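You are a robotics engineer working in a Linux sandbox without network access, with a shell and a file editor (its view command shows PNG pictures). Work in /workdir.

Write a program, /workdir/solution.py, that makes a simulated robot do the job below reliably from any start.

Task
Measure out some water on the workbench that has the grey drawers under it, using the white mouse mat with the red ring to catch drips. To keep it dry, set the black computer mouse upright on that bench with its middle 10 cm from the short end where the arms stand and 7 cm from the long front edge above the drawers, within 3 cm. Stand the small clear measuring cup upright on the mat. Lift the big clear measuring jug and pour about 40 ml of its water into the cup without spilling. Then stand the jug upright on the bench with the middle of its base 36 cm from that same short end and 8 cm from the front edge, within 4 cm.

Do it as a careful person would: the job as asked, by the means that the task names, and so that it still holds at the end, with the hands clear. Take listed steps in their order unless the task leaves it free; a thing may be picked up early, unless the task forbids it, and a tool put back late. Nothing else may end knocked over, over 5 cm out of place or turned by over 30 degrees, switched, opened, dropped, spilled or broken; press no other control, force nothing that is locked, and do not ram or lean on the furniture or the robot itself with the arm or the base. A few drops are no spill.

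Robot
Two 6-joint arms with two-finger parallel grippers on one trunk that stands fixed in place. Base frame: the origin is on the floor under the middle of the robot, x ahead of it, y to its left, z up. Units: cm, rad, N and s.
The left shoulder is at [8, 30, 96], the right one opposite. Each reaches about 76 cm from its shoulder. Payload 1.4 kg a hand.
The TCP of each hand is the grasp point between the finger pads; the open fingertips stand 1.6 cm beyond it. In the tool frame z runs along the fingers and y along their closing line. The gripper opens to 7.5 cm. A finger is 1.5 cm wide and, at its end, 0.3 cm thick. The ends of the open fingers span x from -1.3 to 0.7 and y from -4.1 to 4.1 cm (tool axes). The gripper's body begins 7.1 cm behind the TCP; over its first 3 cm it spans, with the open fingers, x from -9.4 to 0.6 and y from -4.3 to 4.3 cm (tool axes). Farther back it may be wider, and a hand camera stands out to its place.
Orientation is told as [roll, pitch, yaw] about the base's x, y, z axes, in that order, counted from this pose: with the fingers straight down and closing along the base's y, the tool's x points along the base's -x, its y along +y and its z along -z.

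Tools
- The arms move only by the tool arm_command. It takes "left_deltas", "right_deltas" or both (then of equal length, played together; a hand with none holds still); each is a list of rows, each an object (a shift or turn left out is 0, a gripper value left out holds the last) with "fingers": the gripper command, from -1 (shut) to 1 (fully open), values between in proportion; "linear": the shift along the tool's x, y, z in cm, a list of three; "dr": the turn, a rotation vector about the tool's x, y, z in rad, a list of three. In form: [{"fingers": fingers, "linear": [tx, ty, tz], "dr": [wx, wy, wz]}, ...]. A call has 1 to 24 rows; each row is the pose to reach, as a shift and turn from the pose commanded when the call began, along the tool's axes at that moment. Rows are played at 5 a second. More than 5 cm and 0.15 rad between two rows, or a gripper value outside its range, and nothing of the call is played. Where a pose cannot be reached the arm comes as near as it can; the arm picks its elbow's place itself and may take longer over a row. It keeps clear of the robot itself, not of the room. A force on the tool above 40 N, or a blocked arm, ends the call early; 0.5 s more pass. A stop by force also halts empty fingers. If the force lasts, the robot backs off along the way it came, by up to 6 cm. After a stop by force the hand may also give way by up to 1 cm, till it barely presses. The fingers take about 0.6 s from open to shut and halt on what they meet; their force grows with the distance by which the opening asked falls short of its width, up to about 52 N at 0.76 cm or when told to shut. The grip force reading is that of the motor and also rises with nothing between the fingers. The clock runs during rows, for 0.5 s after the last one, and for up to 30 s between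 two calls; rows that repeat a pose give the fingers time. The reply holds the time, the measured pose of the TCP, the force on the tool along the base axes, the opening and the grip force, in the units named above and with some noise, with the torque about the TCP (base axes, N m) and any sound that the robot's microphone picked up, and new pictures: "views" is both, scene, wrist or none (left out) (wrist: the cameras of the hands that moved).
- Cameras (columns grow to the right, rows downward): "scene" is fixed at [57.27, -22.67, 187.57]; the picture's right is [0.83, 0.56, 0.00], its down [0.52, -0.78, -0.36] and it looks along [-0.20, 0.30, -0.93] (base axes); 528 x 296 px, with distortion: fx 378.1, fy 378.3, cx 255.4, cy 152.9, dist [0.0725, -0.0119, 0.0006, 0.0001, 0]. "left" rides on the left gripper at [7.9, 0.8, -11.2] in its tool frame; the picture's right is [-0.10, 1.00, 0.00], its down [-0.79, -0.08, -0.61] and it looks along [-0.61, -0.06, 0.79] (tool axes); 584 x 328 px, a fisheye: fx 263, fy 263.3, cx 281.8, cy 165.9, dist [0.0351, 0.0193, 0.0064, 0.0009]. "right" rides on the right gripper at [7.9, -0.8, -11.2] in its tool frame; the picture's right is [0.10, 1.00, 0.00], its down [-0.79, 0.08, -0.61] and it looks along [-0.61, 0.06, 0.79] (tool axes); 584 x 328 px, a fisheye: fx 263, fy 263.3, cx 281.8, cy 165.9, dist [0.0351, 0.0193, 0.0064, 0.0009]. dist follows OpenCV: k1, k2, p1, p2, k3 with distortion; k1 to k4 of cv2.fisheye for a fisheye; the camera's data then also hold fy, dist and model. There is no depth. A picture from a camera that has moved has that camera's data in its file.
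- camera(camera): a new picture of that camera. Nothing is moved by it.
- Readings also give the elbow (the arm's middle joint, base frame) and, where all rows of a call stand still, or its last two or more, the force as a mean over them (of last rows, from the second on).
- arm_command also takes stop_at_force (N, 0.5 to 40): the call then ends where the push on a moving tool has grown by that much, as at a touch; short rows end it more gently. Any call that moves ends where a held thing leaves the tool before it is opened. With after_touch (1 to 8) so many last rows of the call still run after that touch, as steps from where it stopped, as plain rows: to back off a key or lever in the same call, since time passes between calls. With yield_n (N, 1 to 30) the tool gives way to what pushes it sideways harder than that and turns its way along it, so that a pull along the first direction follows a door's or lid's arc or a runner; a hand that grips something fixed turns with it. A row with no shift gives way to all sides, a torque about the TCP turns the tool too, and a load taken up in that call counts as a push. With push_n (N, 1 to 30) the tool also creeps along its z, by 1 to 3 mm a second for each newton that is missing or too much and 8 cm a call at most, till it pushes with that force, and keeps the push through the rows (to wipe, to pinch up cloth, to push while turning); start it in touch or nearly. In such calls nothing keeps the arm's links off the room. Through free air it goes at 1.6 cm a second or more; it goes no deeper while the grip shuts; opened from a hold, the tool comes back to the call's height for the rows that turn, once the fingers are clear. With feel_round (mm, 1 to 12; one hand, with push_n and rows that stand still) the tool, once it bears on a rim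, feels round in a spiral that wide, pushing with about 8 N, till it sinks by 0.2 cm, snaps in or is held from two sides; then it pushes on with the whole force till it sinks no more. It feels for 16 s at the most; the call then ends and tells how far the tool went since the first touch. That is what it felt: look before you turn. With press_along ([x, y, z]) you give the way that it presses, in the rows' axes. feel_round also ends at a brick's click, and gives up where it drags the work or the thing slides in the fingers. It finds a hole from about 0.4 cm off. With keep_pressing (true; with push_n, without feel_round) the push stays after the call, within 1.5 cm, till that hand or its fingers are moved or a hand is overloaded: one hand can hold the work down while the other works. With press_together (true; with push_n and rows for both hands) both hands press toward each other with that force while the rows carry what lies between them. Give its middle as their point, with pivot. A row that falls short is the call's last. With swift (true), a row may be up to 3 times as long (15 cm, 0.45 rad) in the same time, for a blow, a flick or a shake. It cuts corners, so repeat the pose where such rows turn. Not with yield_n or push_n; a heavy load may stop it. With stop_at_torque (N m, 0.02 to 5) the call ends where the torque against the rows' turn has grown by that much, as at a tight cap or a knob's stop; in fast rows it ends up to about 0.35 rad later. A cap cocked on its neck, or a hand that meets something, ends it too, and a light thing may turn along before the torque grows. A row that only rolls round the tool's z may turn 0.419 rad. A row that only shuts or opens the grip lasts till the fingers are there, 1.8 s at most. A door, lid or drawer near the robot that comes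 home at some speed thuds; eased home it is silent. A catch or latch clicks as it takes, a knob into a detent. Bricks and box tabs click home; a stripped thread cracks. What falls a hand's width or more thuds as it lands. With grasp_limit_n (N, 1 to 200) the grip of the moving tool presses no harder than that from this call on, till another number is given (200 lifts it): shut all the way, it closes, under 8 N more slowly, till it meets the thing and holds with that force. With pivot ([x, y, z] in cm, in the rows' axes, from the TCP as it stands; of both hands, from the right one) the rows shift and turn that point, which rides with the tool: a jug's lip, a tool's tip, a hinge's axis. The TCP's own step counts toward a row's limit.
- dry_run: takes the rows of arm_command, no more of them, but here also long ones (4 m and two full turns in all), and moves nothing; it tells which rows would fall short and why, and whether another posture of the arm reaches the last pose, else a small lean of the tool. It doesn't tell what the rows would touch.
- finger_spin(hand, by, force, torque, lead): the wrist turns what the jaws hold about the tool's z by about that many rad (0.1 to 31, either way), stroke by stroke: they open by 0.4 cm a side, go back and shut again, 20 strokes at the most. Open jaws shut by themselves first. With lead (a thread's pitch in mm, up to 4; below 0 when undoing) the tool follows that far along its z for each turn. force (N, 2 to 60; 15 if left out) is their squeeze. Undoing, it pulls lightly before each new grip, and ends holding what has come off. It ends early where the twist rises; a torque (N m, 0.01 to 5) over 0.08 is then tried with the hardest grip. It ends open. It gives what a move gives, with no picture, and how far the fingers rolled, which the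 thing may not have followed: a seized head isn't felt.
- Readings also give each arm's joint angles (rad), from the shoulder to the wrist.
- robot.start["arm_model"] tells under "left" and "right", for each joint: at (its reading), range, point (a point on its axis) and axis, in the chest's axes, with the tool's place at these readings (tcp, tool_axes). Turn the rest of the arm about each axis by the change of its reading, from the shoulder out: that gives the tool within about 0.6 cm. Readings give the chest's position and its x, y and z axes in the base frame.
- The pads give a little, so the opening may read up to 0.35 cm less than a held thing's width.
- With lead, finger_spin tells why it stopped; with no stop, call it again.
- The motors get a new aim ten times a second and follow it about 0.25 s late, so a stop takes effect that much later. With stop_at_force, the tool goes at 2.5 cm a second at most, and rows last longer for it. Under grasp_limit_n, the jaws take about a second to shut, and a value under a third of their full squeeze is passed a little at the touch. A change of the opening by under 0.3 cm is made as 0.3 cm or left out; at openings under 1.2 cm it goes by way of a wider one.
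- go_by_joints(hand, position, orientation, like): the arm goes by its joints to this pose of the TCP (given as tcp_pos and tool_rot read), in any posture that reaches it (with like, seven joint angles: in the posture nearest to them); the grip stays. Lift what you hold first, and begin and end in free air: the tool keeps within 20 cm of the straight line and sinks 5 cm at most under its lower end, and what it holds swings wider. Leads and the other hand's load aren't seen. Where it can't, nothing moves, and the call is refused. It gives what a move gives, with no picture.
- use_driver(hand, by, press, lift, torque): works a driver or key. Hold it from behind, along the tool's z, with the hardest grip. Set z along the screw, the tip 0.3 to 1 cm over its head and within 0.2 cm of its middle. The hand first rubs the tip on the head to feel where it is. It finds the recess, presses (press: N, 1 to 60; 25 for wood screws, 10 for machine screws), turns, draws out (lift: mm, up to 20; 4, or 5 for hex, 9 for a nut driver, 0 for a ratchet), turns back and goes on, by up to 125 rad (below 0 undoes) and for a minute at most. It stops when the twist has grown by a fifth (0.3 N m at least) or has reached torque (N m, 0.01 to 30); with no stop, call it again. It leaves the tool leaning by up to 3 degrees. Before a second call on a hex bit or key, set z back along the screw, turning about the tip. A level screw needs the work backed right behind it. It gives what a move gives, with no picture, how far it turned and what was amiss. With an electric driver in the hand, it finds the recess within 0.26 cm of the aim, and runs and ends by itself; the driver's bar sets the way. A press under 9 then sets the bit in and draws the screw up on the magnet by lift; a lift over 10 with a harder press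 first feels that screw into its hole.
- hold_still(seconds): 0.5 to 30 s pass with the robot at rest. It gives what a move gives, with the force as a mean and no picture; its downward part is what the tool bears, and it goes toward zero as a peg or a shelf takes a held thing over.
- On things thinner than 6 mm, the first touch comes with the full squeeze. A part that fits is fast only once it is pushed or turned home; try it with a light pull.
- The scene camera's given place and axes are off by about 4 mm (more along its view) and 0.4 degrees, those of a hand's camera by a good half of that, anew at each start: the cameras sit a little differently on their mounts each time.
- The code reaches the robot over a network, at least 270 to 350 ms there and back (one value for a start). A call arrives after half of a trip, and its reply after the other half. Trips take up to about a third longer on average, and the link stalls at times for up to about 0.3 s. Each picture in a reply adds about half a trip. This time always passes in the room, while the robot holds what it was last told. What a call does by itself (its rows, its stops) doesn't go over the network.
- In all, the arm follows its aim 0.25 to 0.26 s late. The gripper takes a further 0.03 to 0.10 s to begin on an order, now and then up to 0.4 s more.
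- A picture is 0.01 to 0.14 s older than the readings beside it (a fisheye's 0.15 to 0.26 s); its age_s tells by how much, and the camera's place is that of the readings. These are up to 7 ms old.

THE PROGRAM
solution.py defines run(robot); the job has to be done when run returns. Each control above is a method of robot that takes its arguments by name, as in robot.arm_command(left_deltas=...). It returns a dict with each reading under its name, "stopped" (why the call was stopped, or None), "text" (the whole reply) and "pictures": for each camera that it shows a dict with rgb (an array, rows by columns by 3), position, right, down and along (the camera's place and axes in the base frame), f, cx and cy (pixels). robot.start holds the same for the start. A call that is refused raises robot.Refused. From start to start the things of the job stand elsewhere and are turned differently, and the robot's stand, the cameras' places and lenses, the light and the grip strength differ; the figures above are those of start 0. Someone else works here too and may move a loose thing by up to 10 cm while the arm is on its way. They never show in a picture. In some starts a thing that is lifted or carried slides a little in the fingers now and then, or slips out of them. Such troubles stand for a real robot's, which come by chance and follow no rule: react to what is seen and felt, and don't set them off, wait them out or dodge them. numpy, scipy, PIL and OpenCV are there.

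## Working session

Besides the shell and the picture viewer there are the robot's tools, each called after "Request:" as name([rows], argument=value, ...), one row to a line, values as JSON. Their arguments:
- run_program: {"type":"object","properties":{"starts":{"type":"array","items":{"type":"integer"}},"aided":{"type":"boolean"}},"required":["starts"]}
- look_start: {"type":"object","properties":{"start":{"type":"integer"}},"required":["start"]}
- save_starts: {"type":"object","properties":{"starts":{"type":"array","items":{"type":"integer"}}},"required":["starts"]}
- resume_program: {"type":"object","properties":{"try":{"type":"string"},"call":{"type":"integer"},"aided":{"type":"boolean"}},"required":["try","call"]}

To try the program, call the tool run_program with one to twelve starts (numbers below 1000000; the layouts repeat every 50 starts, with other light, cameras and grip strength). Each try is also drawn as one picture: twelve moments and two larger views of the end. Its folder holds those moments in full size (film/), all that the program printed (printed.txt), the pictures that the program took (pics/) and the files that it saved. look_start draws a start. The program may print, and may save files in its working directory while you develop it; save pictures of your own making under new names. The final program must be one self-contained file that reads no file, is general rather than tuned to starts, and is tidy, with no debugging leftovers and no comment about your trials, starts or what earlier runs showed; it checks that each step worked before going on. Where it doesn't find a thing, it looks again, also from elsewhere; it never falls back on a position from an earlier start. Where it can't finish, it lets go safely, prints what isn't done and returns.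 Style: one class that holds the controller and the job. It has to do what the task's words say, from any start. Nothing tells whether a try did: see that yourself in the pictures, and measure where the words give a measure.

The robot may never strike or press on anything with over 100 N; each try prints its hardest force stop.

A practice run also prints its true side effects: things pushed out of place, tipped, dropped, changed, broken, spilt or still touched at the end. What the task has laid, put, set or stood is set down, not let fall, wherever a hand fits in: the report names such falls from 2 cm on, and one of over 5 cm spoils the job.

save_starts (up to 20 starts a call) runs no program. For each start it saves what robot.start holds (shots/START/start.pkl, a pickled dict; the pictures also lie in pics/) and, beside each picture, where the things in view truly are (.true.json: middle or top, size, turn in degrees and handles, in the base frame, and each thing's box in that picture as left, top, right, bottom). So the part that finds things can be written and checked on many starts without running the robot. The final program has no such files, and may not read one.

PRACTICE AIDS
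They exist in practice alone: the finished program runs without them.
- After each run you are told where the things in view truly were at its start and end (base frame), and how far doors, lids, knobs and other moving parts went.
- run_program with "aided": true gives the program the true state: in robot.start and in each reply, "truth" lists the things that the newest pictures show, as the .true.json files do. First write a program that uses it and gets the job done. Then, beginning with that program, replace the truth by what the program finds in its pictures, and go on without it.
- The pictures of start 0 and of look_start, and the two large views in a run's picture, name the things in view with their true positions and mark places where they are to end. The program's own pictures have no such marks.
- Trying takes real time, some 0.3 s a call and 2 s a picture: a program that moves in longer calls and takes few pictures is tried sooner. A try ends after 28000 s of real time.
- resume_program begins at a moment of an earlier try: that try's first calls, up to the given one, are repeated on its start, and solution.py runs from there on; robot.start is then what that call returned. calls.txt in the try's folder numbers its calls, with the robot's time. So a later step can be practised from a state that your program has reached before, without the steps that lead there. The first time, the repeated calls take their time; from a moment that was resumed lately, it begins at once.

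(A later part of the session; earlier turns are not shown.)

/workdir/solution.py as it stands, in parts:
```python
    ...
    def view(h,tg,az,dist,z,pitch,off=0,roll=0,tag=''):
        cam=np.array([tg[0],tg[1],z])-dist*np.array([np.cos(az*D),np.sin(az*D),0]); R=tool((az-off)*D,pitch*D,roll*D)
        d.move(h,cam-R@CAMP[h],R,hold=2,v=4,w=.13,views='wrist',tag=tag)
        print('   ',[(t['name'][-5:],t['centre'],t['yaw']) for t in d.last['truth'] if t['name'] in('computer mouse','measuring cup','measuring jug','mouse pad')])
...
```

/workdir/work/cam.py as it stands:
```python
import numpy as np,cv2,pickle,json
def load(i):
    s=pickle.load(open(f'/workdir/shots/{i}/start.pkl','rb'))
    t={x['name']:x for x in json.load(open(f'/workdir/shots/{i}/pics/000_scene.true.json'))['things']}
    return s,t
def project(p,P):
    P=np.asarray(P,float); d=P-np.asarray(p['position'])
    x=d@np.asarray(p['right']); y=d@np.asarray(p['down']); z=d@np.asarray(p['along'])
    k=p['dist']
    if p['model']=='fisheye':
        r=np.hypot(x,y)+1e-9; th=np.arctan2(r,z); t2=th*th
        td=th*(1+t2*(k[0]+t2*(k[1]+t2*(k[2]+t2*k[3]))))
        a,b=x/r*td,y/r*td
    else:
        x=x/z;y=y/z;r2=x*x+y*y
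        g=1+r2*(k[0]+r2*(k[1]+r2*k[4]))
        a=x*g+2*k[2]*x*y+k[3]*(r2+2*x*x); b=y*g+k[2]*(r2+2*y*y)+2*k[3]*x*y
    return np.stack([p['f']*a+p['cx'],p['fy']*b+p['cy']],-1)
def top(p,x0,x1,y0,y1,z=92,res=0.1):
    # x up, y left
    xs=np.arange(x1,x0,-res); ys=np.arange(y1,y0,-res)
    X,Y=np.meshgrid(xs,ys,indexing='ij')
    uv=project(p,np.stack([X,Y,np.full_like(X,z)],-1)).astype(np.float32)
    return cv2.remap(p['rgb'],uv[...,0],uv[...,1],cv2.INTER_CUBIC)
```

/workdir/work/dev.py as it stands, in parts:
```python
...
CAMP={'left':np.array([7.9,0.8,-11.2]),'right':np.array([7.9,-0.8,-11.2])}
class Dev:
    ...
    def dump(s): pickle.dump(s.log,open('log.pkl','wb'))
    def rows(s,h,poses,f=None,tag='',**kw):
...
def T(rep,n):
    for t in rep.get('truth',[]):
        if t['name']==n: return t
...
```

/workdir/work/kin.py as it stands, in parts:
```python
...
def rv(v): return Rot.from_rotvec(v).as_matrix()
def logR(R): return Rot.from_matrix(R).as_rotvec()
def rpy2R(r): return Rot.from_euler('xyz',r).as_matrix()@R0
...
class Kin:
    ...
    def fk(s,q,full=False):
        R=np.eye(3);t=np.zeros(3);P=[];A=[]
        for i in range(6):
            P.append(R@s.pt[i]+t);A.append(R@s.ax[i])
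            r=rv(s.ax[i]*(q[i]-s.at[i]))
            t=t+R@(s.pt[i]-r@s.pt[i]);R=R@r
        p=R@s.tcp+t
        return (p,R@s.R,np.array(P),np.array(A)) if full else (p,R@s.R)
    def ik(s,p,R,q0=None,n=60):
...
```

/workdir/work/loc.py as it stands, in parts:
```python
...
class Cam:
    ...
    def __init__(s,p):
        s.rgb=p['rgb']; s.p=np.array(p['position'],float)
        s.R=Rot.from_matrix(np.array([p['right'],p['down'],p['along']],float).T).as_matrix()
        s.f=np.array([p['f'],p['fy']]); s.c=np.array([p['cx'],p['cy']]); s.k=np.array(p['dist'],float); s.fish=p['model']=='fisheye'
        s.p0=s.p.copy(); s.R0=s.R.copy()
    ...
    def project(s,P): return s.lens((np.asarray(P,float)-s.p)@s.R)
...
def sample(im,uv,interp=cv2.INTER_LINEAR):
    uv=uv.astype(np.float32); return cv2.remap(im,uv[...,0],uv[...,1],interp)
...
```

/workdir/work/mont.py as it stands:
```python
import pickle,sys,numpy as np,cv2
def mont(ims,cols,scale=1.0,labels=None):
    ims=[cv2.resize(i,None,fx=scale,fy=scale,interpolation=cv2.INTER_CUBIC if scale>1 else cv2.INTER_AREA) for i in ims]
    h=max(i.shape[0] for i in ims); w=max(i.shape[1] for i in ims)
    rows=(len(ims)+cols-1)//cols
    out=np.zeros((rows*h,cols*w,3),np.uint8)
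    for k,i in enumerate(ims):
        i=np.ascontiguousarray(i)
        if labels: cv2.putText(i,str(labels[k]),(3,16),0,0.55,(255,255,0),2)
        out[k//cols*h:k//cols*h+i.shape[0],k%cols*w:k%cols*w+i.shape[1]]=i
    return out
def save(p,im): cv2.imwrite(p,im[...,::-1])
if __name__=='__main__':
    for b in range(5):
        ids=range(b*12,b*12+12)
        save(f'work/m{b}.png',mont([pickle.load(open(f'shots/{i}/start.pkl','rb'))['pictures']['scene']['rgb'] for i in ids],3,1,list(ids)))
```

View /workdir/work/a.png

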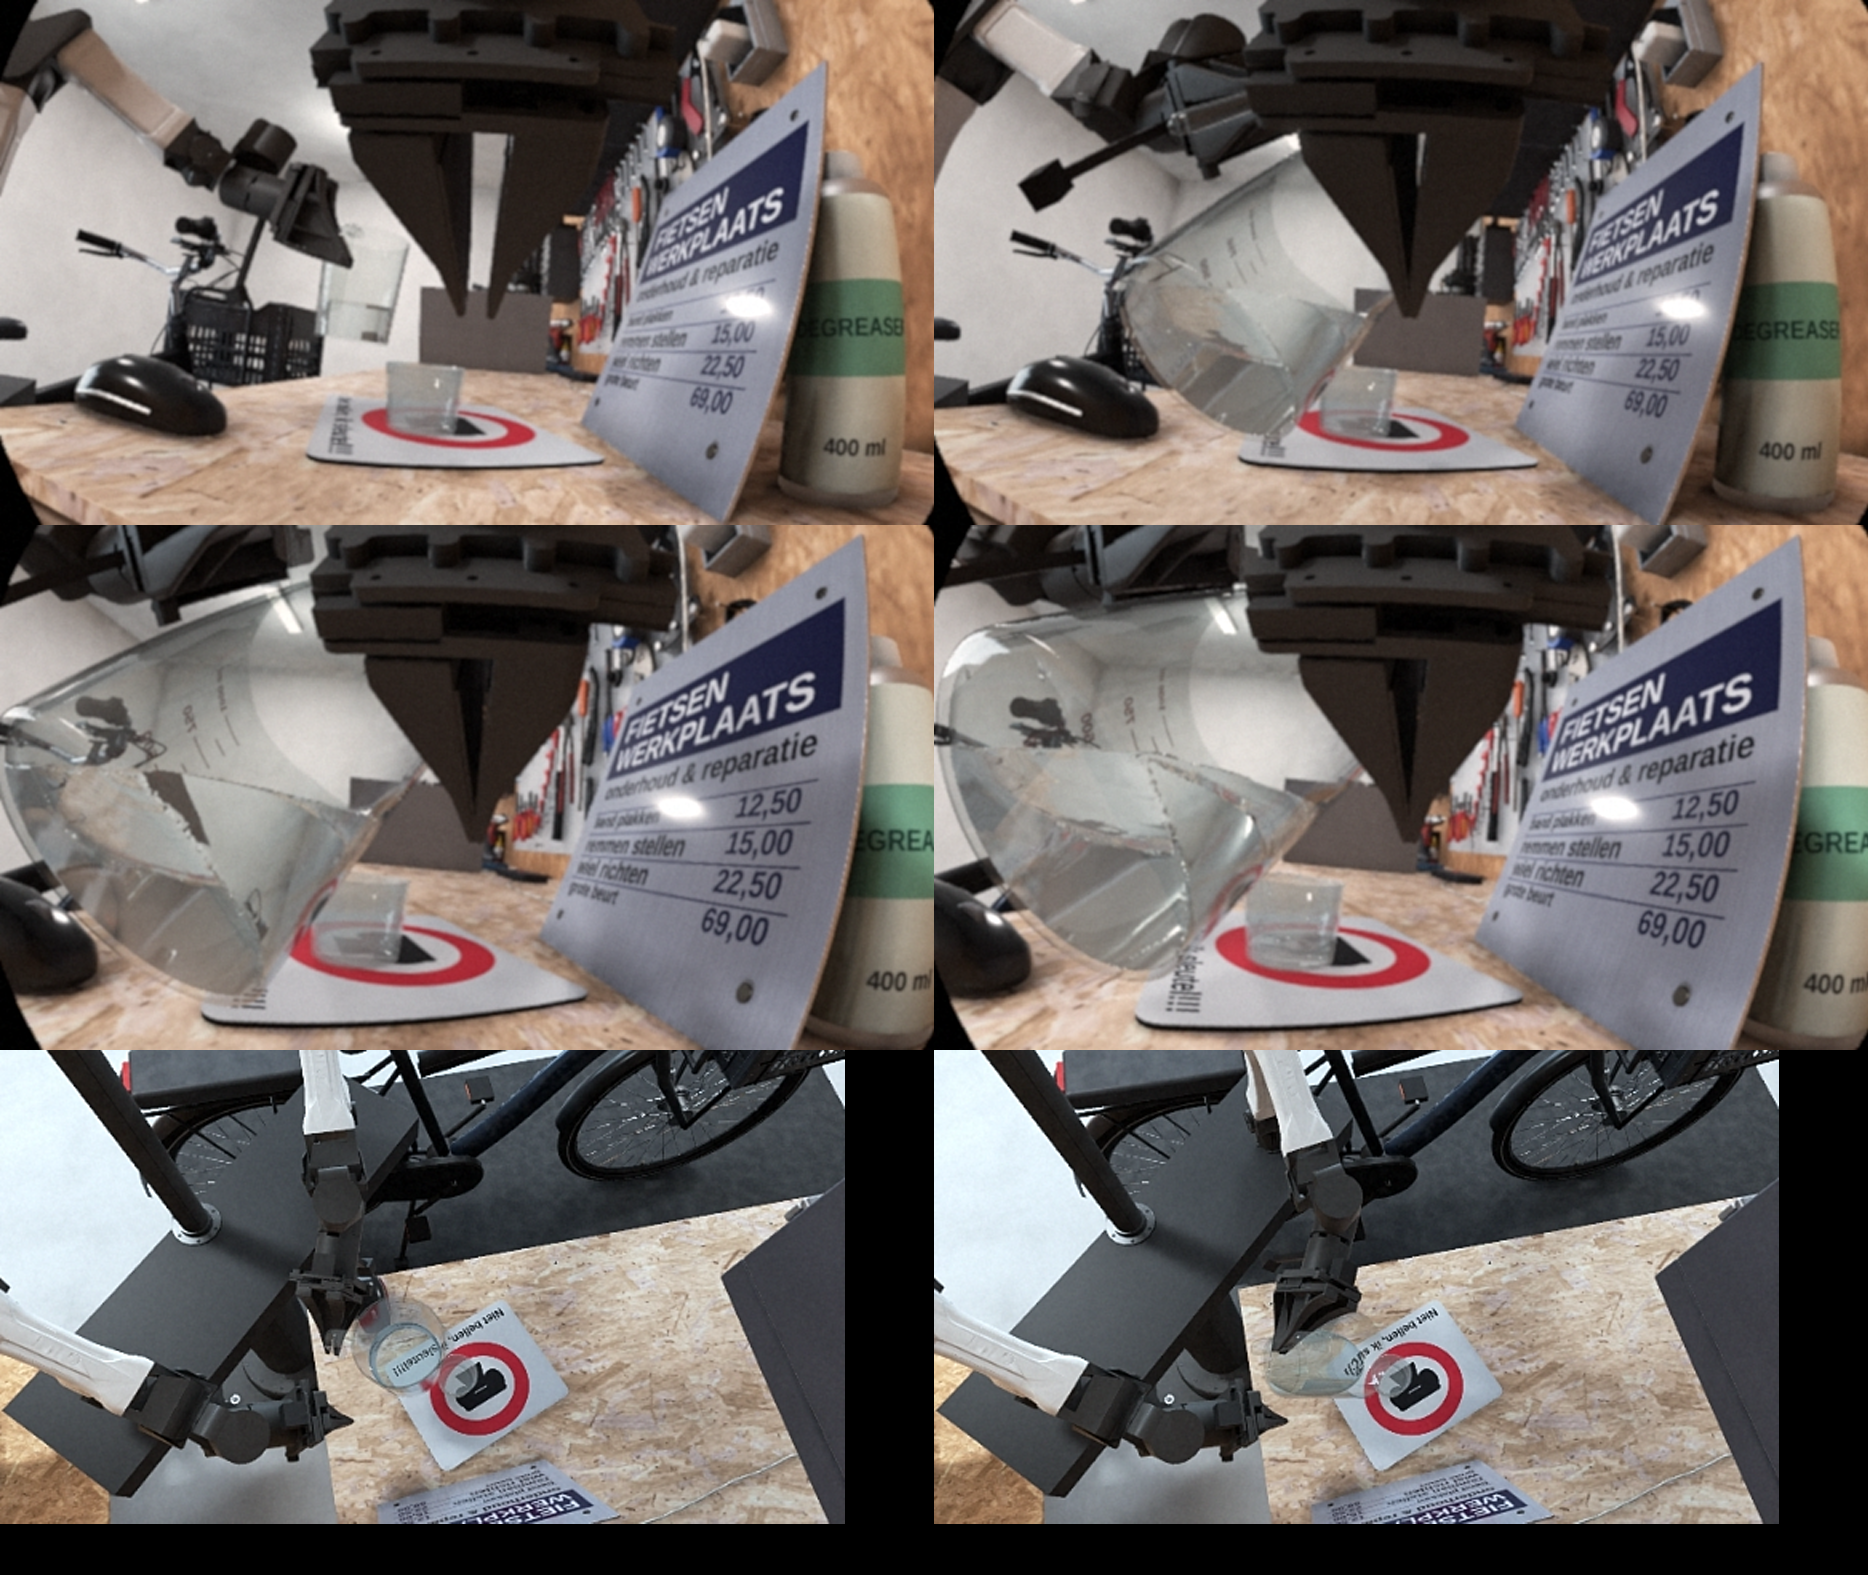

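```bash
cd /workdir/work; cat > sv.py <<'E'
import pickle,glob,os
from loc import *; from dev import T
np.set_printoptions(precision=2,suppress=True,linewidth=200)
def survey():
    if os.path.exists('sv.pkl'): return pickle.load(open('sv.pkl','rb'))
    REG=pickle.load(open('reg.pkl','rb')); out={}
    for run in sorted(glob.glob('/workdir/runs/010_*')):
        S=pickle.load(open(run+'/start.pkl','rb')); L=pickle.load(open(run+'/log.pkl','rb'))
        V={'scene':Cam(S['pictures']['scene'])}
        for tag,cmd,r in L:
            for h,p in r.get('pictures',{}).items():
                if h=='scene': continue
                c=Cam(p)
                if (run,tag) in REG:
                    e=REG[run,tag][3]; c.p=c.p0+e[:3]; c.R=rv(e[3:])@c.R0
                else:
                    e=REG[run,'j3'][3]; c.p=c.p0+e[:3]; c.R=rv(e[3:])@c.R0
                V[tag]=c
        J=T(S,'measuring jug'); y=J['yaw']*D
        out[int(run.split('start')[1])]=dict(V=V,S=S,jug=np.r_[np.array(J['centre'][:2])-1.45*np.array([np.cos(y),np.sin(y)]),92],hyaw=y,cup=np.array(T(S,'measuring cup')['centre']))
    pickle.dump(out,open('sv.pkl','wb')); return out
def ortho(c,o,ex,ez,xr,zr,res=0.05):
    X,Z=np.meshgrid(np.arange(*xr,res),np.arange(zr[1],zr[0],-res))
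    return sample(c.rgb,c.project(o+X[...,None]*ex+Z[...,None]*ez),cv2.INTER_CUBIC)
if __name__=='__main__':
    from mont import *
    SV=survey(); ims=[];lab=[]
    for k,s in SV.items():
        print(k,s['jug'],s['hyaw']/D)
        if s['hyaw']<0 or len(ims)>=20: continue
        for t in ('j1','j2','j3','j4'):
            ims.append(ortho(s['V'][t],s['jug'],np.array([np.cos(s['hyaw']),np.sin(s['hyaw']),0]),np.array([0,0,1.]),(-8.5,13),(-2.5,16.5),0.05)); lab.append(f'{k} {t}')
    save('a.png',mont(ims[:16],4,1,lab))
E
python sv.py
```

```text
1 [57.23 26.13 92.  ] -135.0
12 [60.54 30.01 92.  ] 43.0
13 [62.21 29.84 92.  ] -134.0
17 [54.16 24.49 92.  ] 44.0
22 [62.84 25.13 92.  ] 37.0
27 [55.03 25.35 92.  ] 36.0
3 [54.13 23.64 92.  ] 53.0
39 [57.23 19.13 92.  ] -135.0
4 [57.23 19.13 92.  ] -135.0
5 [58.91 28.53 92.  ] -129.0
6 [59.14 29.41 92.  ] 43.0
7 [57.23 26.13 92.  ] -135.0
```

View /workdir/work/a.png

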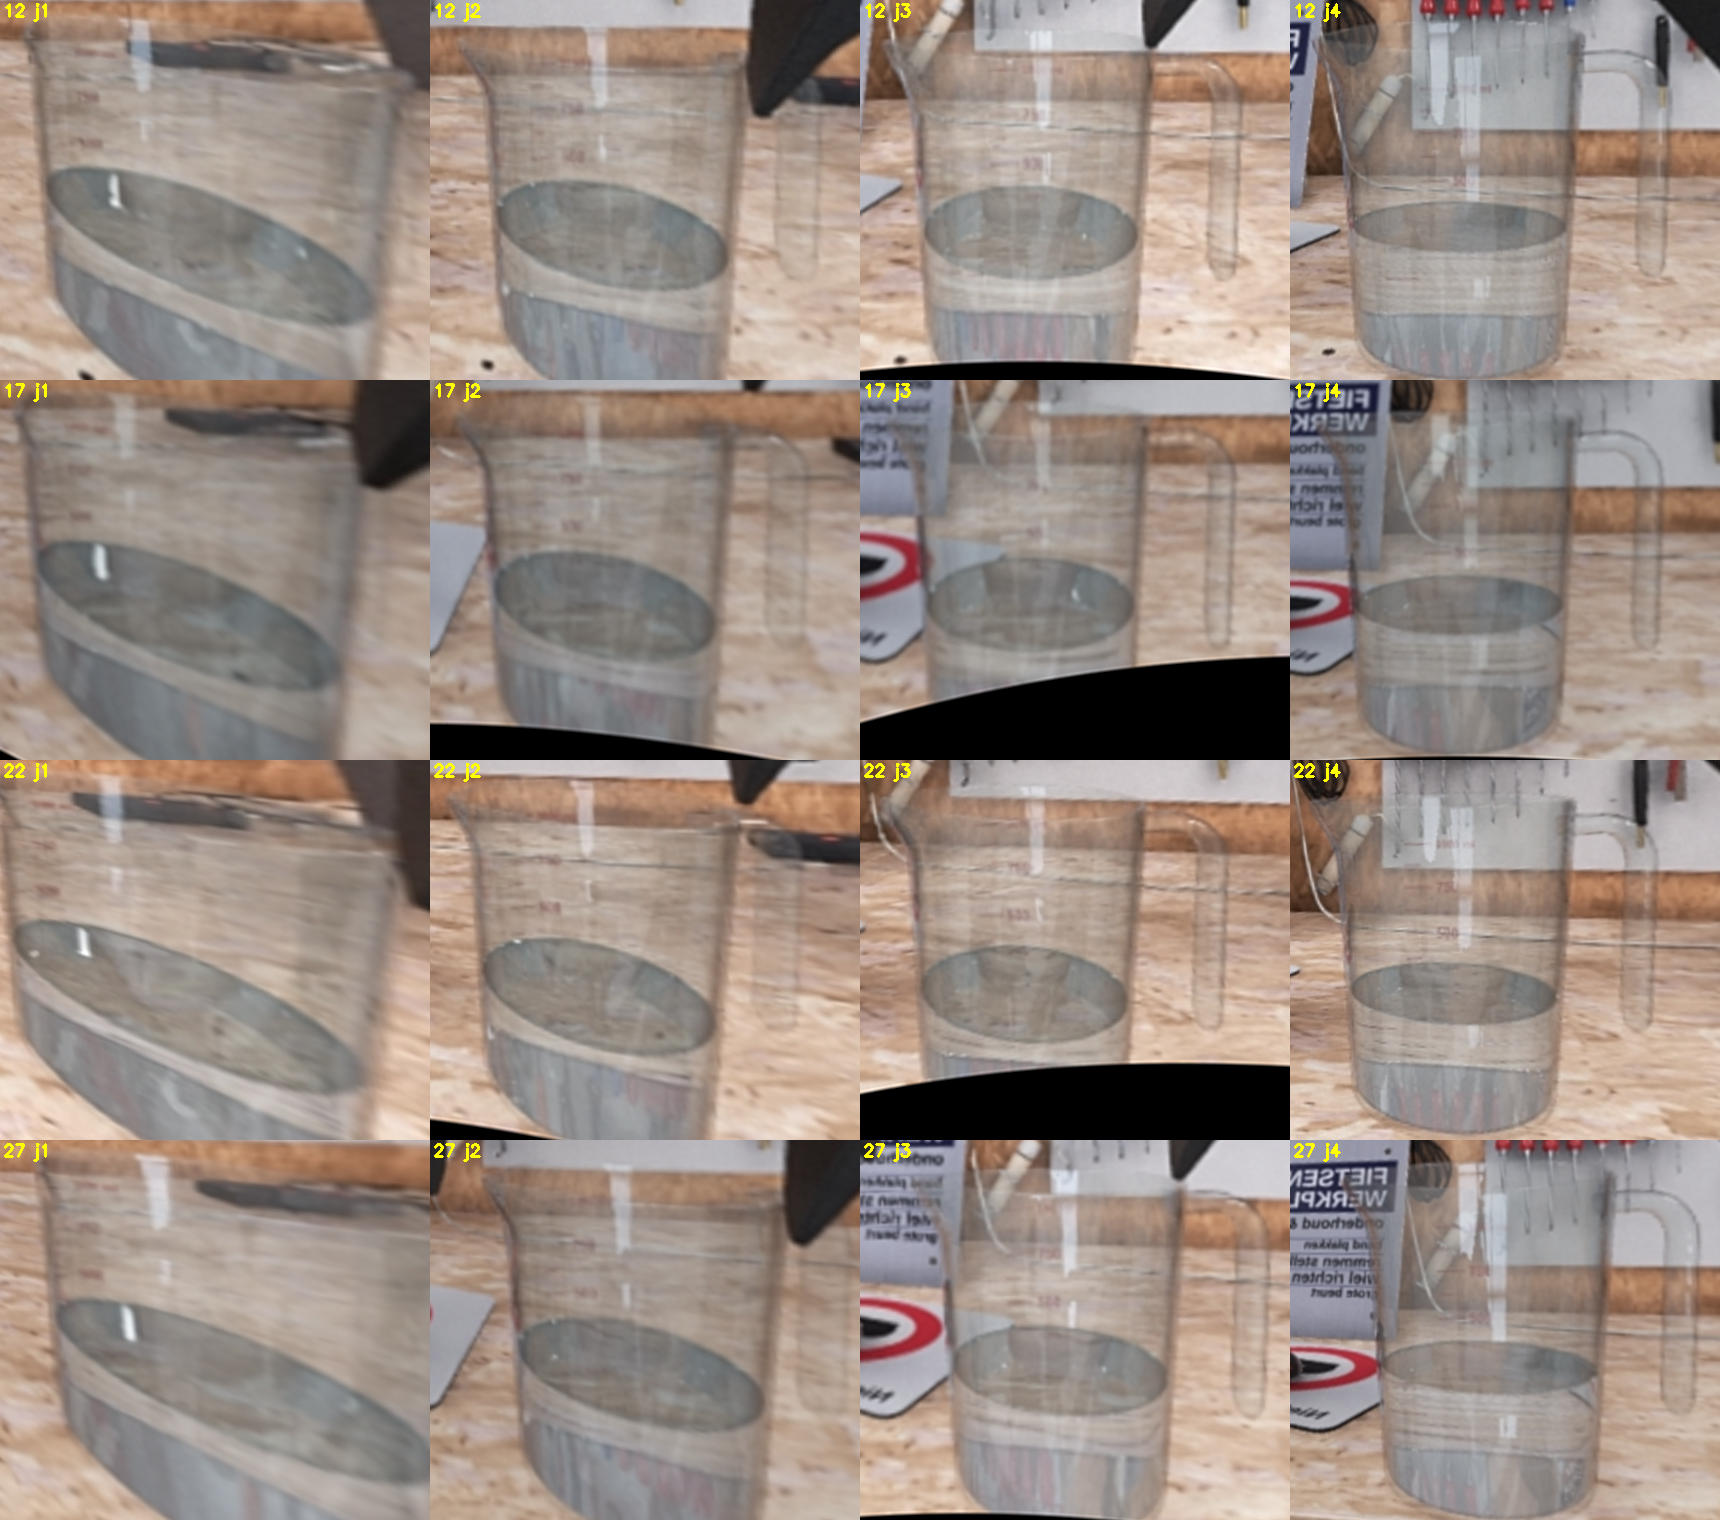

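```bash
cd /workdir/work
cat > t5.py <<'E'
import pickle
from kin import *
from scipy.optimize import minimize
np.set_printoptions(precision=2,suppress=True,linewidth=200)
REG=pickle.load(open('reg.pkl','rb'))
def sk(v): return np.array([[0,-v[2],v[1]],[v[2],0,-v[0]],[-v[1],v[0],0]])
G={}
for (run,tag),v in REG.items(): G.setdefault((run,v[0]),[]).append((tag,)+v)
def K(a,b,P,same):
    _,h,q,J,e,res,_,_,p,R=a; _,_,q2,J2,_,_,_,_,p2,R2=b
    sj=np.diag((P[:6]*D)**2); k=J@sj@J2.T*(1+P[6]**2*np.exp(-((q-q2)**2).sum()/(2*P[7]**2))+same*P[8]**2)
    F=lambda p:np.block([[np.eye(3),-sk(p-[55,0,185])],[np.zeros((3,3)),np.eye(3)]])
    k=k+F(p)@np.diag([.25**2]*3+[(.25*D)**2]*3)@F(p2).T
    o=np.array([0,0,1.])
    def M(R):
        v=R@np.array([0,-0.3,1])*P[12]*10
        return np.block([[R,sk(v)@R],[np.zeros((3,3)),R]])
    k=k+M(R)@np.diag([P[9]**2]*3+[(P[10]*D)**2]*3)@M(R2).T
    if same: k=k+np.diag(res[3]**2)*P[11]**2
    return k
def nll(x):
    P=np.exp(x); t=0
    for g in G.values():
        C=np.block([[K(a,b,P,a is b) for b in g] for a in g]); y=np.concatenate([a[4] for a in g])
        t+=y@np.linalg.solve(C,y)+np.linalg.slogdet(C)[1]
    return t/2
x=np.log([1,1,1,1,1,1,.3,1,.1,.2,1,1,.5])
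r=minimize(nll,x,method='L-BFGS-B',options=dict(maxiter=40)); P=np.exp(r.x); print(r.fun,P)
from dev import CAMP
for test,train in (('m2',['m1']),('j4',['m1','m2','j1','j2','j3']),('j3',['m1','m2','j1','j2','j4']),('j3',['m1','m2']),('c3',['c2']),('c3',['c1'])):
    E=[];E2=[]
    for g in G.values():
        d={a[0]:a for a in g}
        if test not in d: continue
        tr=[d[t] for t in train]; a=d[test]
        C=np.block([[K(u,v,P,u is v) for v in tr] for u in tr]); y=np.concatenate([u[4] for u in tr])
        e=np.hstack([K(a,u,P,False) for u in tr])@np.linalg.solve(C,y)-a[4]
        v=a[9]@np.array([0,-.0,13.7]); E.append(np.r_[e[:3]+np.cross(e[3:],v),e[3:]/D])
        u=tr[-1]; dr=a[9]@u[9].T@u[4][3:]; e=np.r_[u[4][:3],dr]-a[4]; E2.append(np.r_[e[:3]+np.cross(e[3:],v),e[3:]/D])
    print(test,train,'GP',np.sqrt(np.mean(np.square(E),0)),'simple',np.sqrt(np.mean(np.square(E2),0)))
E
time python t5.py
```

```text
-1733.6996358237368 [ 0.45  0.55  0.    2.71  1.49  1.59  0.   66.49  0.    0.2   0.28  1.62  1.94]
m2 ['m1'] GP [0.08 0.25 0.2  0.14 0.1  0.22] simple [0.07 0.21 0.2  0.37 0.28 0.21]
j4 ['m1', 'm2', 'j1', 'j2', 'j3'] GP [0.14 0.16 0.14 0.18 0.12 0.29] simple [0.35 0.16 0.36 1.38 1.24 0.41]
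j3 ['m1', 'm2', 'j1', 'j2', 'j4'] GP [0.13 0.13 0.24 0.16 0.17 0.13] simple [0.36 0.16 0.36 1.79 0.49 0.41]
j3 ['m1', 'm2'] GP [0.18 0.29 0.4  0.52 0.3  0.23] simple [0.29 0.78 0.55 3.29 1.21 0.35]
c3 ['c2'] GP [0.13 0.1  0.11 0.17 0.21 0.16] simple [0.2  0.13 0.23 0.79 0.69 0.16]
c3 ['c1'] GP [0.25 0.14 0.16 0.25 0.21 0.3 ] simple [0.19 0.29 0.35 0.3  0.26 0.41]
real	0m34.354s
user	0m33.186s
sys	0m0.297s
```

```bash
cd /workdir/work; cat > t6.py <<'E'
import pickle
from loc import *; from dev import T
from cam import load
np.set_printoptions(precision=2,suppress=True,linewidth=220)
S,_=load(0)
k=Kin(S,'left')
L=[]
for run in ('006_start0','007_start0','008_start0'):
    L+=[(run[:3],)+x for x in pickle.load(open(f'/workdir/runs/{run}/log.pkl','rb'))]
for run,tag,cmd,r in L:
    if 'left_tcp_pos' not in r or r['left_finger_gap']>5: continue
    p=np.array(r['left_tcp_pos']);R=rpy2R(r['left_tool_rot']); q=np.array(r['left_joint angles'])[k.idx]
    _,_,P,A=k.fk(q,True)
    pf,Rf=k.fk(q); qc,e=k.ik(cmd['left'][0]+pf-p,cmd['left'][1]@R.T@Rf,q)
    J=T(r,'measuring jug'); s=''
    com=p+R@np.array([6,9.5,0]) if J is None else np.array(J['centre'])
    tau=np.einsum('ij,ij->i',A,np.cross(com-P,[0,0,-1.]))
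    if J: s=f"{R.T@(np.array(J['centre'])-p)} tilt {J['tilt']} yaw {J['yaw']}"
    print(run,tag,'dq',(qc-q)/D,'tau',tau,s, 'F',r['left_force'][2])
E
python t6.py | cut -c1-200 | awk 'NR<22 || NR%4==0'
```

```text
006 prej dq [ 0.14  1.66  0.68 -3.31 -1.12  1.58] tau [ 0.   45.98 50.06 26.79  5.08  7.73] [1.77 7.72 8.92] tilt 0 yaw -135.0 F 1.9
006 prej dq [ 0.63  1.47 -0.57 -2.41 -0.07  1.21] tau [ 0.   47.52 48.39 25.64  2.75  7.86] [1.93 8.03 4.19] tilt 0 yaw -135.0 F 0.8
006 in dq [ 0.35  1.09 -0.94 -1.78 -0.34  1.04] tau [ 0.   48.4  46.37 23.8   1.33  7.96] [2.33 8.09 0.42] tilt 0 yaw -132.0 F -1.0
006 shut dq [ 0.24  1.08 -1.07 -1.21 -0.11  0.78] tau [ 0.   48.6  46.58 24.    1.26  8.24] [2.33 8.43 0.35] tilt 1 yaw -132.0 F -0.4
006 lift dq [ 0.4  -1.36 -1.5  -5.14 -0.19  0.11] tau [ 0.   47.7  46.36 22.31  1.82  7.32] [2.48 8.32 0.45] tilt 8 yaw -131.0 F -5.8
007 lift dq [ 0.22 -1.9  -1.88 -8.16 -0.98 -1.49] tau [ 0.   48.11 47.67 22.94  1.52  7.56] [2.64 8.33 0.3 ] tilt 6 yaw -131.0 F -7.2
007 lift dq [ 0.08 -2.15 -1.9  -9.07 -1.47 -2.01] tau [ 0.   48.61 48.42 23.63  1.38  7.91] [2.64 8.3  0.37] tilt 3 yaw -131.0 F -6.8
007 watch dq [ 0.09 -2.14 -1.96 -8.85 -1.43 -2.1 ] tau [ 0.   48.61 48.43 23.64  1.35  7.99] [2.69 8.3  0.37] tilt 3 yaw -131.0 F -6.8
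007 watch dq [ 0.09 -2.05 -1.94 -8.96 -1.44 -2.08] tau [ 0.   48.61 48.49 23.67  1.33  8.01] [2.73 8.31 0.39] tilt 3 yaw -131.0 F -6.3
007 over dq [ 0.13 -1.57 -2.31 -7.86  0.38 -2.75] tau [ 0.   48.75 49.13 24.24 -0.97  8.68] [2.92 8.26 0.37] tilt 7 yaw -153.0 F -8.4
007 t25 dq [-0.07 -1.32 -2.3  -7.59 -0.17 -1.03] tau [ 0.   47.89 48.03 23.   -0.22  5.06] [2.86 8.64 0.28] tilt 22 yaw -143.0 F -7.2
007 t45 dq [-0.07 -1.15 -2.06 -8.08 -0.79  0.39] tau [ 0.   48.09 46.93 22.01  0.63  1.31] [2.53 9.   0.26] tilt 45 yaw -142.0 F -8.8
007 t45 dq [-0.11 -0.97 -1.94 -7.95 -1.19  0.22] tau [ 0.   47.94 46.39 21.53  0.71  1.3 ] [2.54 9.07 0.3 ] tilt 46 yaw -148.0 F -5.7
007 t50 dq [-0.27 -1.19 -0.72 -8.17 -1.22  0.78] tau [ 0.   48.06 45.8  21.12  0.69  0.63] [2.49 9.1  0.26] tilt 49 yaw -148.0 F -2.2
007 t50 dq [ 0.09 -1.27 -0.78 -7.61 -0.84  0.75] tau [ 0.   47.65 45.36 20.77  0.8   0.51] [2.46 9.06 0.26] tilt 50 yaw -148.0 F -2.0
008 watch dq [ 0.13 -1.38 -0.75 -7.53 -0.79  0.64] tau [ 0.   47.65 45.36 20.77  0.8   0.51] [2.51 9.09 0.25] tilt 50 yaw -148.0 F -3.9
008 s0 dq [ 0.09 -1.21 -1.27 -7.4  -0.73  0.9 ] tau [ 0.   47.56 45.27 20.69  0.81  0.49] [2.43 9.13 0.26] tilt 51 yaw -147.0 F -4.0
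008 s1 dq [-0.   -1.15 -1.68 -7.13 -0.93  0.64] tau [ 0.   47.43 45.08 20.51  0.81  0.13] [2.39 9.05 0.23] tilt 52 yaw -147.0 F -4.4
008 s2 dq [ 0.05 -1.11 -1.95 -7.12 -0.78  0.86] tau [ 0.   47.32 44.93 20.36  0.85 -0.02] [2.4  9.07 0.22] tilt 53 yaw -146.0 F -5.5
008 s3 dq [-0.01 -1.18 -2.07 -7.22 -0.82  0.88] tau [ 0.   47.29 44.82 20.26  0.85 -0.16] [2.37 9.1  0.22] tilt 54 yaw -146.0 F -4.8
008 s4 dq [-0.1  -1.1  -2.32 -7.08 -1.04  0.85] tau [ 0.   47.29 44.82 20.26  0.87 -0.19] [2.37 9.12 0.25] tilt 54 yaw -146.0 F -5.8
008 s7 dq [ 0.13 -1.1  -2.22 -6.87 -0.74  0.82] tau [ 0.   47.28 44.67 20.06  0.79 -0.49] [2.33 9.09 0.2 ] tilt 56 yaw -146.0 F -5.2
008 s11 dq [ 0.03 -1.17 -2.21 -6.86 -0.71  1.26] tau [ 0.   47.37 44.58 19.92  0.72 -0.71] [2.29 9.14 0.19] tilt 57 yaw -145.0 F -6.6
008 s15 dq [-0.15 -1.07 -2.1  -6.68 -0.89  1.21] tau [ 0.   47.41 44.46 19.76  0.6  -1.1 ] [2.3  9.14 0.17] tilt 59 yaw -145.0 F -6.2
```

```bash
cd /workdir/work; cat > t7.py <<'E'
import pickle,glob
from kin import *
np.set_printoptions(precision=2,suppress=True,linewidth=220)
for run in sorted(glob.glob('/workdir/runs/010_*'))[:8]:
    S=pickle.load(open(run+'/start.pkl','rb')); L=pickle.load(open(run+'/log.pkl','rb'))
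    for h in ('left',):
        k=Kin(S,h); q0=np.array(S[h+'_joint angles'])[k.idx]; rows=[]
        for tag,cmd,r in L:
            if h+'_tcp_pos' not in r: continue
            p=np.array(r[h+'_tcp_pos']);R=rpy2R(r[h+'_tool_rot']); q=np.array(r[h+'_joint angles'])[k.idx]
            if abs(q-q0).max()<.02: continue
            pf,Rf=k.fk(q); qc,e=k.ik(cmd[h][0]+pf-p,cmd[h][1]@R.T@Rf,q)
            rows.append((tag,(qc-q)/D,(q-q0)/D,pf-p,logR(Rf@R.T)/D)); q0=q
        if run.endswith('start1') or run.endswith('start12'):
            for x in rows: print(*x)
        E=np.array([x[1] for x in rows]); M=np.array([x[2] for x in rows])
        print(run[-8:],'d',np.median(E*np.sign(M),0),'bias',np.median(E-np.sign(M)*np.median(E*np.sign(M),0),0))
E
python t7.py
```

```text
up [-0.07 -0.34 -0.17  0.11 -0.04  0.21] [ -0.17 -21.72 -15.13  17.42  -0.17   0.06] [0.01 0.02 0.01] [ 0.05 -0.03  0.07]
m1 [ 0.09  0.31  0.1  -0.79 -0.4  -0.26] [ 28.07  17.13 -18.11  -3.9   -2.64  -5.67] [-0.03  0.01  0.03] [-0.09  0.01  0.02]
m2 [ 0.04  0.94 -0.97  0.06  0.21  0.3 ] [  3.32  20.4  -10.77 -20.     4.93   9.28] [-0.02  0.04 -0.05] [0.02 0.06 0.07]
j1 [-0.1  -0.71  0.77  0.08 -0.2  -0.06] [-20.8  -34.61  19.48   8.31   4.87   4.53] [-0.01  0.02  0.02] [-0.02 -0.04  0.04]
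j2 [-0.24  0.82 -1.09  0.95 -0.5  -0.59] [-23.49   4.58  -2.12  -2.58 -34.09 -35.01] [-0.05  0.02  0.01] [-0.08  0.05 -0.02]
j3 [-0.04  0.78 -1.09  0.84 -0.43 -0.2 ] [-11.12  18.11 -17.99  13.98 -22.52 -28.99] [-0.02  0.01  0.03] [ 0.13 -0.01  0.01]
j4 [ 0.03  1.03 -0.03 -0.16  0.29  0.3 ] [  3.21  -2.52  20.   -41.48  24.41  36.9 ] [-0.04  0.03  0.04] [ 0.06 -0.01  0.05]
prej [ 0.23 -0.14  0.61 -0.9  -0.43 -0.08] [ 10.89 -15.47  35.64 -33.12 -26.59  -0.92] [-0.    0.03 -0.  ] [ 0.04  0.04 -0.03]
0_start1 d [0.08 0.53 0.69 0.14 0.34 0.23] bias [-0.01  0.27 -0.18 -0.03 -0.08  0.  ]
up [-0.02 -0.09 -0.36  0.33 -0.28 -0.13] [  0.17 -40.68  10.31  11.23   0.17   0.29] [-0.02  0.01 -0.02] [0.03 0.02 0.02]
m1 [ 0.25  0.19 -0.03 -0.15 -0.24 -0.03] [ 28.02  17.48 -18.11  -4.41  -2.98  -6.19] [-0.04 -0.    0.  ] [-0.09 -0.01 -0.03]
m2 [ 0.31  0.36  0.1  -0.66  0.46  0.47] [  3.27  20.8  -12.09 -18.62   4.76   9.28] [-0.03 -0.03  0.04] [-0.07 -0.06 -0.12]
j1 [-0.38 -0.35 -0.1   0.67 -0.49 -0.28] [-29.28 -29.56  16.67   5.61  -0.57  -1.72] [-0.01 -0.   -0.03] [-0.05  0.12 -0.04]
j2 [ 0.23  0.89 -1.19  1.04 -0.02 -0.09] [-20.51   8.71  -8.19   1.89 -32.09 -33.58] [0.01 0.01 0.  ] [-0.01  0.04  0.04]
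j3 [-0.21  0.61 -0.4   0.28 -0.49  0.14] [ -8.37  22.06 -27.5   20.8  -20.11 -28.59] [ 0.   -0.03  0.  ] [ 0.04 -0.06  0.04]
j4 [ 0.24  0.29 -0.1   0.27  0.37  0.2 ] [  2.69  -4.98  26.01 -46.98  23.2   39.36] [-0.02  0.01  0.01] [0.06 0.04 0.07]
prej [-0.21  0.84 -0.28  0.18 -0.79 -0.28] [ -1.32  24.81 -24.92   1.89 -39.02 -18.39] [-0.   -0.03 -0.04] [ 0.06 -0.01 -0.09]
_start12 d [ 0.23  0.35 -0.03  0.31  0.42  0.15] bias [ 0.02  0.26 -0.19  0.09 -0.06  0.05]
_start13 d [ 0.13  0.35 -0.    0.46  0.44  0.16] bias [-0.01  0.12 -0.52  0.21 -0.11 -0.07]
_start17 d [0.08 0.22 0.39 0.44 0.24 0.2 ] bias [ 0.02  0.33 -0.2   0.26 -0.06 -0.18]
_start22 d [0.14 0.34 0.05 0.04 0.28 0.14] bias [ 0.02  0.22 -0.32  0.05 -0.01 -0.18]
_start27 d [0.11 0.68 0.83 0.3  0.32 0.2 ] bias [-0.15  0.17 -0.03  0.28 -0.16 -0.26]
0_start3 d [0.22 0.33 0.14 0.28 0.29 0.17] bias [ 0.03  0.05 -0.12 -0.18 -0.   -0.  ]
_start39 d [0.26 0.39 0.33 0.26 0.21 0.15] bias [ 0.    0.29 -0.15 -0.1  -0.05 -0.  ]
```

```bash
cd /workdir/work
cat > vis.py <<'E'
from types import SimpleNamespace

import cv2
import numpy as np
from scipy.spatial.transform import Rotation

DEG = np.pi / 180
UP = np.array([0.0, 0.0, 1.0])
BENCH_Z = 92.0
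MAT_Z = BENCH_Z + 0.3


def rot(vector):
    return Rotation.from_rotvec(vector).as_matrix()


def rotvec(matrix):
    return Rotation.from_matrix(matrix).as_rotvec()


def heading(angle):
    return np.array([np.cos(angle), np.sin(angle), 0.0])


def bearing(vector):
    return np.arctan2(vector[1], vector[0])


def unit(vectors):
    return vectors / np.maximum(np.linalg.norm(vectors, axis=-1, keepdims=True), 1e-9)


def rings(levels, count=72):
    """Points of a solid given as (half length, half width, height) sections."""
    a = np.linspace(0, 2 * np.pi, count, endpoint=False)
    return np.vstack([np.c_[rx * np.cos(a), ry * np.sin(a), np.full(count, z)] for rx, ry, z in levels])


def make_view(picture):
    rgb = picture["rgb"]
    axes = np.array([picture["right"], picture["down"], picture["along"]], float).T
    log = np.log(rgb.astype(np.float32) + 12)
    light = cv2.GaussianBlur(rgb.max(2).astype(np.float32), (0, 0), 1.0)
    return SimpleNamespace(
        rgb=rgb, log=log, p=np.array(picture["position"], float), R=Rotation.from_matrix(axes).as_matrix(),
        f=np.array([picture["f"], picture["fy"]]), c=np.array([picture["cx"], picture["cy"]]),
        k=np.array(picture["dist"], float), fisheye=picture["model"] == "fisheye",
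        lit=light > 0.38 * np.percentile(light, 95))


def lens(view, d):
    """Pixel of each direction given in the camera's axes."""
    x, y, z, k = d[..., 0], d[..., 1], d[..., 2], view.k
    if view.fisheye:
        r = np.hypot(x, y) + 1e-9
        t = np.arctan2(r, z)
        t2 = t * t
        g = t * (1 + t2 * (k[0] + t2 * (k[1] + t2 * (k[2] + t2 * k[3])))) / r
        a, b = x * g, y * g
    else:
        x, y = x / z, y / z
        r2 = np.minimum(x * x + y * y, 2.5)
        g = 1 + r2 * (k[0] + r2 * (k[1] + r2 * k[4]))
        a = x * g + 2 * k[2] * x * y + k[3] * (r2 + 2 * x * x)
        b = y * g + k[2] * (r2 + 2 * y * y) + 2 * k[3] * x * y
    return np.stack([a, b], -1) * view.f + view.c


def project(view, points):
    return lens(view, (points - view.p) @ view.R)


def sample(view, image, points, method=cv2.INTER_LINEAR):
    """The image's values where the view shows these points; NaN outside the picture."""
    uv = project(view, points).astype(np.float32).reshape(-1, points.shape[-2], 2)
    parts = [cv2.remap(image, uv[i:i + 30000], None, method, borderValue=(np.nan,) * 4)
             for i in range(0, len(uv), 30000)]
    return np.concatenate(parts).reshape(points.shape[:-1] + image.shape[2:])


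def outline(view, cloud, count=96):
    """Evenly spaced points on a convex body's outline as the view sees it, and their outward normals."""
    rays = cloud - view.p
    ahead = unit(rays.mean(0))
    across = unit(np.cross(ahead, [0.48, 0.6, 0.64]))
    flat = (rays / (rays @ ahead)[:, None]) @ np.array([across, np.cross(ahead, across)]).T
    hull = cv2.convexHull((1000 * flat).astype(np.float32), returnPoints=False)[:, 0]
    hull = np.r_[hull, hull[0]]
    run = np.r_[0, np.cumsum(np.linalg.norm(np.diff(flat[hull], axis=0), axis=1))]
    at = np.linspace(0, run[-1], count, endpoint=False)
    points = np.stack([np.interp(at, run, cloud[hull, i]) for i in range(3)], 1)
    normals = unit(np.cross(np.roll(points, -1, 0) - np.roll(points, 1, 0), points - view.p))
    return points, normals * np.sign(((points - cloud.mean(0)) * normals).sum(1, keepdims=True))


def tone(view, blur, clear):
    """Picture in which things are lower than the wood and the mat: they are darker and greyer."""
    image = 1.5 * view.log[..., 0] - 0.5 * view.log[..., 2] if clear else view.log.mean(2)
    image = cv2.GaussianBlur(image, (0, 0), max(blur, 0.6))
    return np.where(view.lit, image, np.nan).astype(np.float32) if clear else image


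def edge_score(view, image, cloud, shifts, reach, full):
    """For each shift of the body, the share of its outline along which the image steps up by `full`."""
    points, normals = outline(view, cloud)
    moved = points + shifts[:, None]
    step = sample(view, image, moved + reach * normals) - sample(view, image, moved - reach * normals)
    step = np.clip(np.nan_to_num(step) / full, -2, 2).reshape(len(shifts), 16, -1).mean(2)
    return np.clip(step, -1, 1).mean(1)


def grid(half, step):
    a = np.arange(-half, half + step / 2, step)
    return np.stack(np.meshgrid(a, a, [0.0]), -1).reshape(-1, 3)


def find_bench(view):
    """Corner between the short end and the front edge, and the front edge's direction."""
    wood = cv2.GaussianBlur(view.log[..., 0] - view.log[..., 2], (0, 0), 0.8)
    wood = np.where(view.lit, wood, np.percentile(wood[view.lit], 5)).astype(np.float32)
    wood += 0.25 * np.minimum(view.log.mean(2), np.percentile(view.log.mean(2), 70))

    def best(angles, centre, half, step, reach):
        a = np.arange(-half, half + 55, step)
        n, d = int(2 * half / step), int(round(reach / step))
        found = []
        for angle in angles:
            along, inward = heading(angle), heading(angle - np.pi / 2)
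            top = sample(view, wood, centre + a[:, None, None] * along + a[None, :, None] * inward)
            end = np.clip(np.nan_to_num(np.roll(top, -d, 0) - np.roll(top, d, 0)), -0.3, 0.3).cumsum(1)
            front = np.clip(np.nan_to_num(np.roll(top, -d, 1) - np.roll(top, d, 1)), -0.3, 0.3).cumsum(0)
            e, f = int(35 / step), int(50 / step)
            score = end[d:n, d + e:n + e] - end[d:n, d:n] + front[d + f:n + f, d:n] - front[d:n, d:n]
            i, j = np.unravel_index(score.argmax(), score.shape)
            found.append((score[i, j] * step / 85 / 0.3, centre + a[i + d] * along + a[j + d] * inward, angle))
        return max(found, key=lambda item: item[0])

    _, corner, angle = best(np.arange(0, 91, 2) * DEG, np.array([25.0, 0.0, BENCH_Z]), 30, 0.5, 1.0)
    return best(angle + np.arange(-2, 2.1, 0.25) * DEG, corner, 2, 0.15, 0.3)
E
cat > tv1.py <<'E'
from vis import *; from cam import load
import time
np.set_printoptions(precision=2,suppress=True,linewidth=200)
E=[]
for i in range(60):
    S,t=load(i); v=make_view(S['pictures']['scene']); t0=time.time()
    s,c,a=find_bench(v); U=heading(45*DEG);V=heading(-45*DEG)
    ct=np.array(t['workbench']['centre'])-100.7*U-30.7*V
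    E.append([i,s,(c-ct)@U,(c-ct)@V,a/DEG-45,time.time()-t0])
E=np.array(E); print(E.mean(0),E.std(0)); print(E[np.argsort(-np.hypot(E[:,2],E[:,3]))[:6]]); print(E[:,1].min())
E
python tv1.py
```

```text
[29.5   0.72  1.17  1.28  0.17  0.52] [17.32  0.14  5.5   2.3   0.66  0.03]
[[50.    0.43 17.71  2.62  0.25  0.49]
 [32.    0.46 17.72  2.22  0.25  0.5 ]
 [31.    0.58 17.42  3.27  0.    0.6 ]
 [26.    0.5  17.55  2.42  0.25  0.51]
 [ 4.    0.46 17.3   2.3   0.5   0.48]
 [58.    0.62 17.15  1.64  0.    0.53]]
0.35862603783607483
```

```bash
cd /workdir/work; cat >> tv1.py <<'E'
print(E[:,[0,1,2,3,4]].T.round(1))
from mont import *
ims=[]
for i in (50,32,4,0,1,2):
    S,t=load(i); v=make_view(S['pictures']['scene']); s,c,a=find_bench(v)
    w=v.log[...,0]-v.log[...,2]
    im=v.rgb.copy()
    for q in project(v,np.r_[c+np.arange(0,50,2)[:,None]*heading(a),c+np.arange(0,35,2)[:,None]*heading(a-np.pi/2)]): cv2.circle(im,(int(q[0]),int(q[1])),1,(0,255,0),-1)
    ims+=[im,np.repeat(np.clip(w*300+80,0,255).astype(np.uint8)[...,None],3,2)]
save('a.png',mont(ims,4,.9))
E
python tv1.py | tail -12
```

```text
 [58.    0.62 17.15  1.64  0.    0.53]]
0.35862603783607483
[[ 0.   1.   2.   3.   4.   5.   6.   7.   8.   9.  10.  11.  12.  13.  14.  15.  16.  17.  18.  19.  20.  21.  22.  23.  24.  25.  26.  27.  28.  29.  30.  31.  32.  33.  34.  35.  36.  37.  38.
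  39.  40.  41.  42.  43.  44.  45.  46.  47.  48.  49.  50.  51.  52.  53.  54.  55.  56.  57.  58.  59. ]
 [ 0.9  0.8  0.8  0.7  0.5  0.8  0.7  0.7  0.6  0.8  0.7  0.7  0.9  0.8  0.8  0.9  0.9  0.8  0.8  0.7  0.7  0.5  0.5  0.8  0.8  0.6  0.5  0.8  0.7  0.8  0.5  0.6  0.5  0.9  0.8  0.8  0.8  0.8  0.7
   0.8  0.8  0.8  0.6  0.8  0.8  0.5  0.4  0.9  0.8  0.8  0.4  0.8  0.8  0.6  0.8  0.6  0.9  0.6  0.6  0.5]
 [-0.9 -0.3 -1.  -0.4 17.3  0.8 -1.3 -0.5  0.1 -3.5 -1.2 -0.1 -0.2 -0.5  0.3 -0.4 -1.3 -0.6 -0.9 -2.4 -0.1  0.9 -0.5 -0.7 -0.7 -1.4 17.6  1.1 -1.7  0.  -0.2 17.4 17.7 -0.2 -1.5 -0.4 -3.4 -0.5 -0.6
  -0.  -0.4 -0.8 -1.   0.2 -0.9 -0.3 -1.2 -1.2 -2.9 -0.3 17.7 -0.2 -0.3 -0.2  0.   0.3 -0.5 -1.2 17.1  0.3]
 [ 2.2  2.9  2.4 -2.3  2.3  2.4  1.8  2.5 -4.3  2.9  1.5  2.7  2.   1.5  2.4  1.8  0.1 -3.5  0.4 -1.4  2.  -3.7 -4.4  1.3  2.1  1.1  2.4 -1.9  2.9  3.3 -8.   3.3  2.2  1.9  1.9  2.1  1.7  2.4  3.2
   1.9  2.4  0.8  2.3  2.7  2.6  2.9  3.3  1.5 -2.6  2.5  2.6  2.5  3.2 -0.8  2.9  2.   0.3  2.9  1.6  3. ]
 [ 0.2  0.2  0.2 -0.3  0.5 -0.3  1.8  0.5  0.  -1.   0.   1.   0.  -0.5 -0.2  0.2  0.8 -0.5  0.  -1.  -0.2 -1.  -1.   1.   0.2 -0.5  0.2 -0.5  0.2  0.  -0.8  0.   0.2  0.   0.   0.  -0.5  1.5  0.8
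   0.8  0.2  0.2 -0.3  0.  -0.5  0.   2.5  0.   1.   0.2  0.2  0.   0.2  1.   0.8  0.   1.   1.   0.   0.2]]
```

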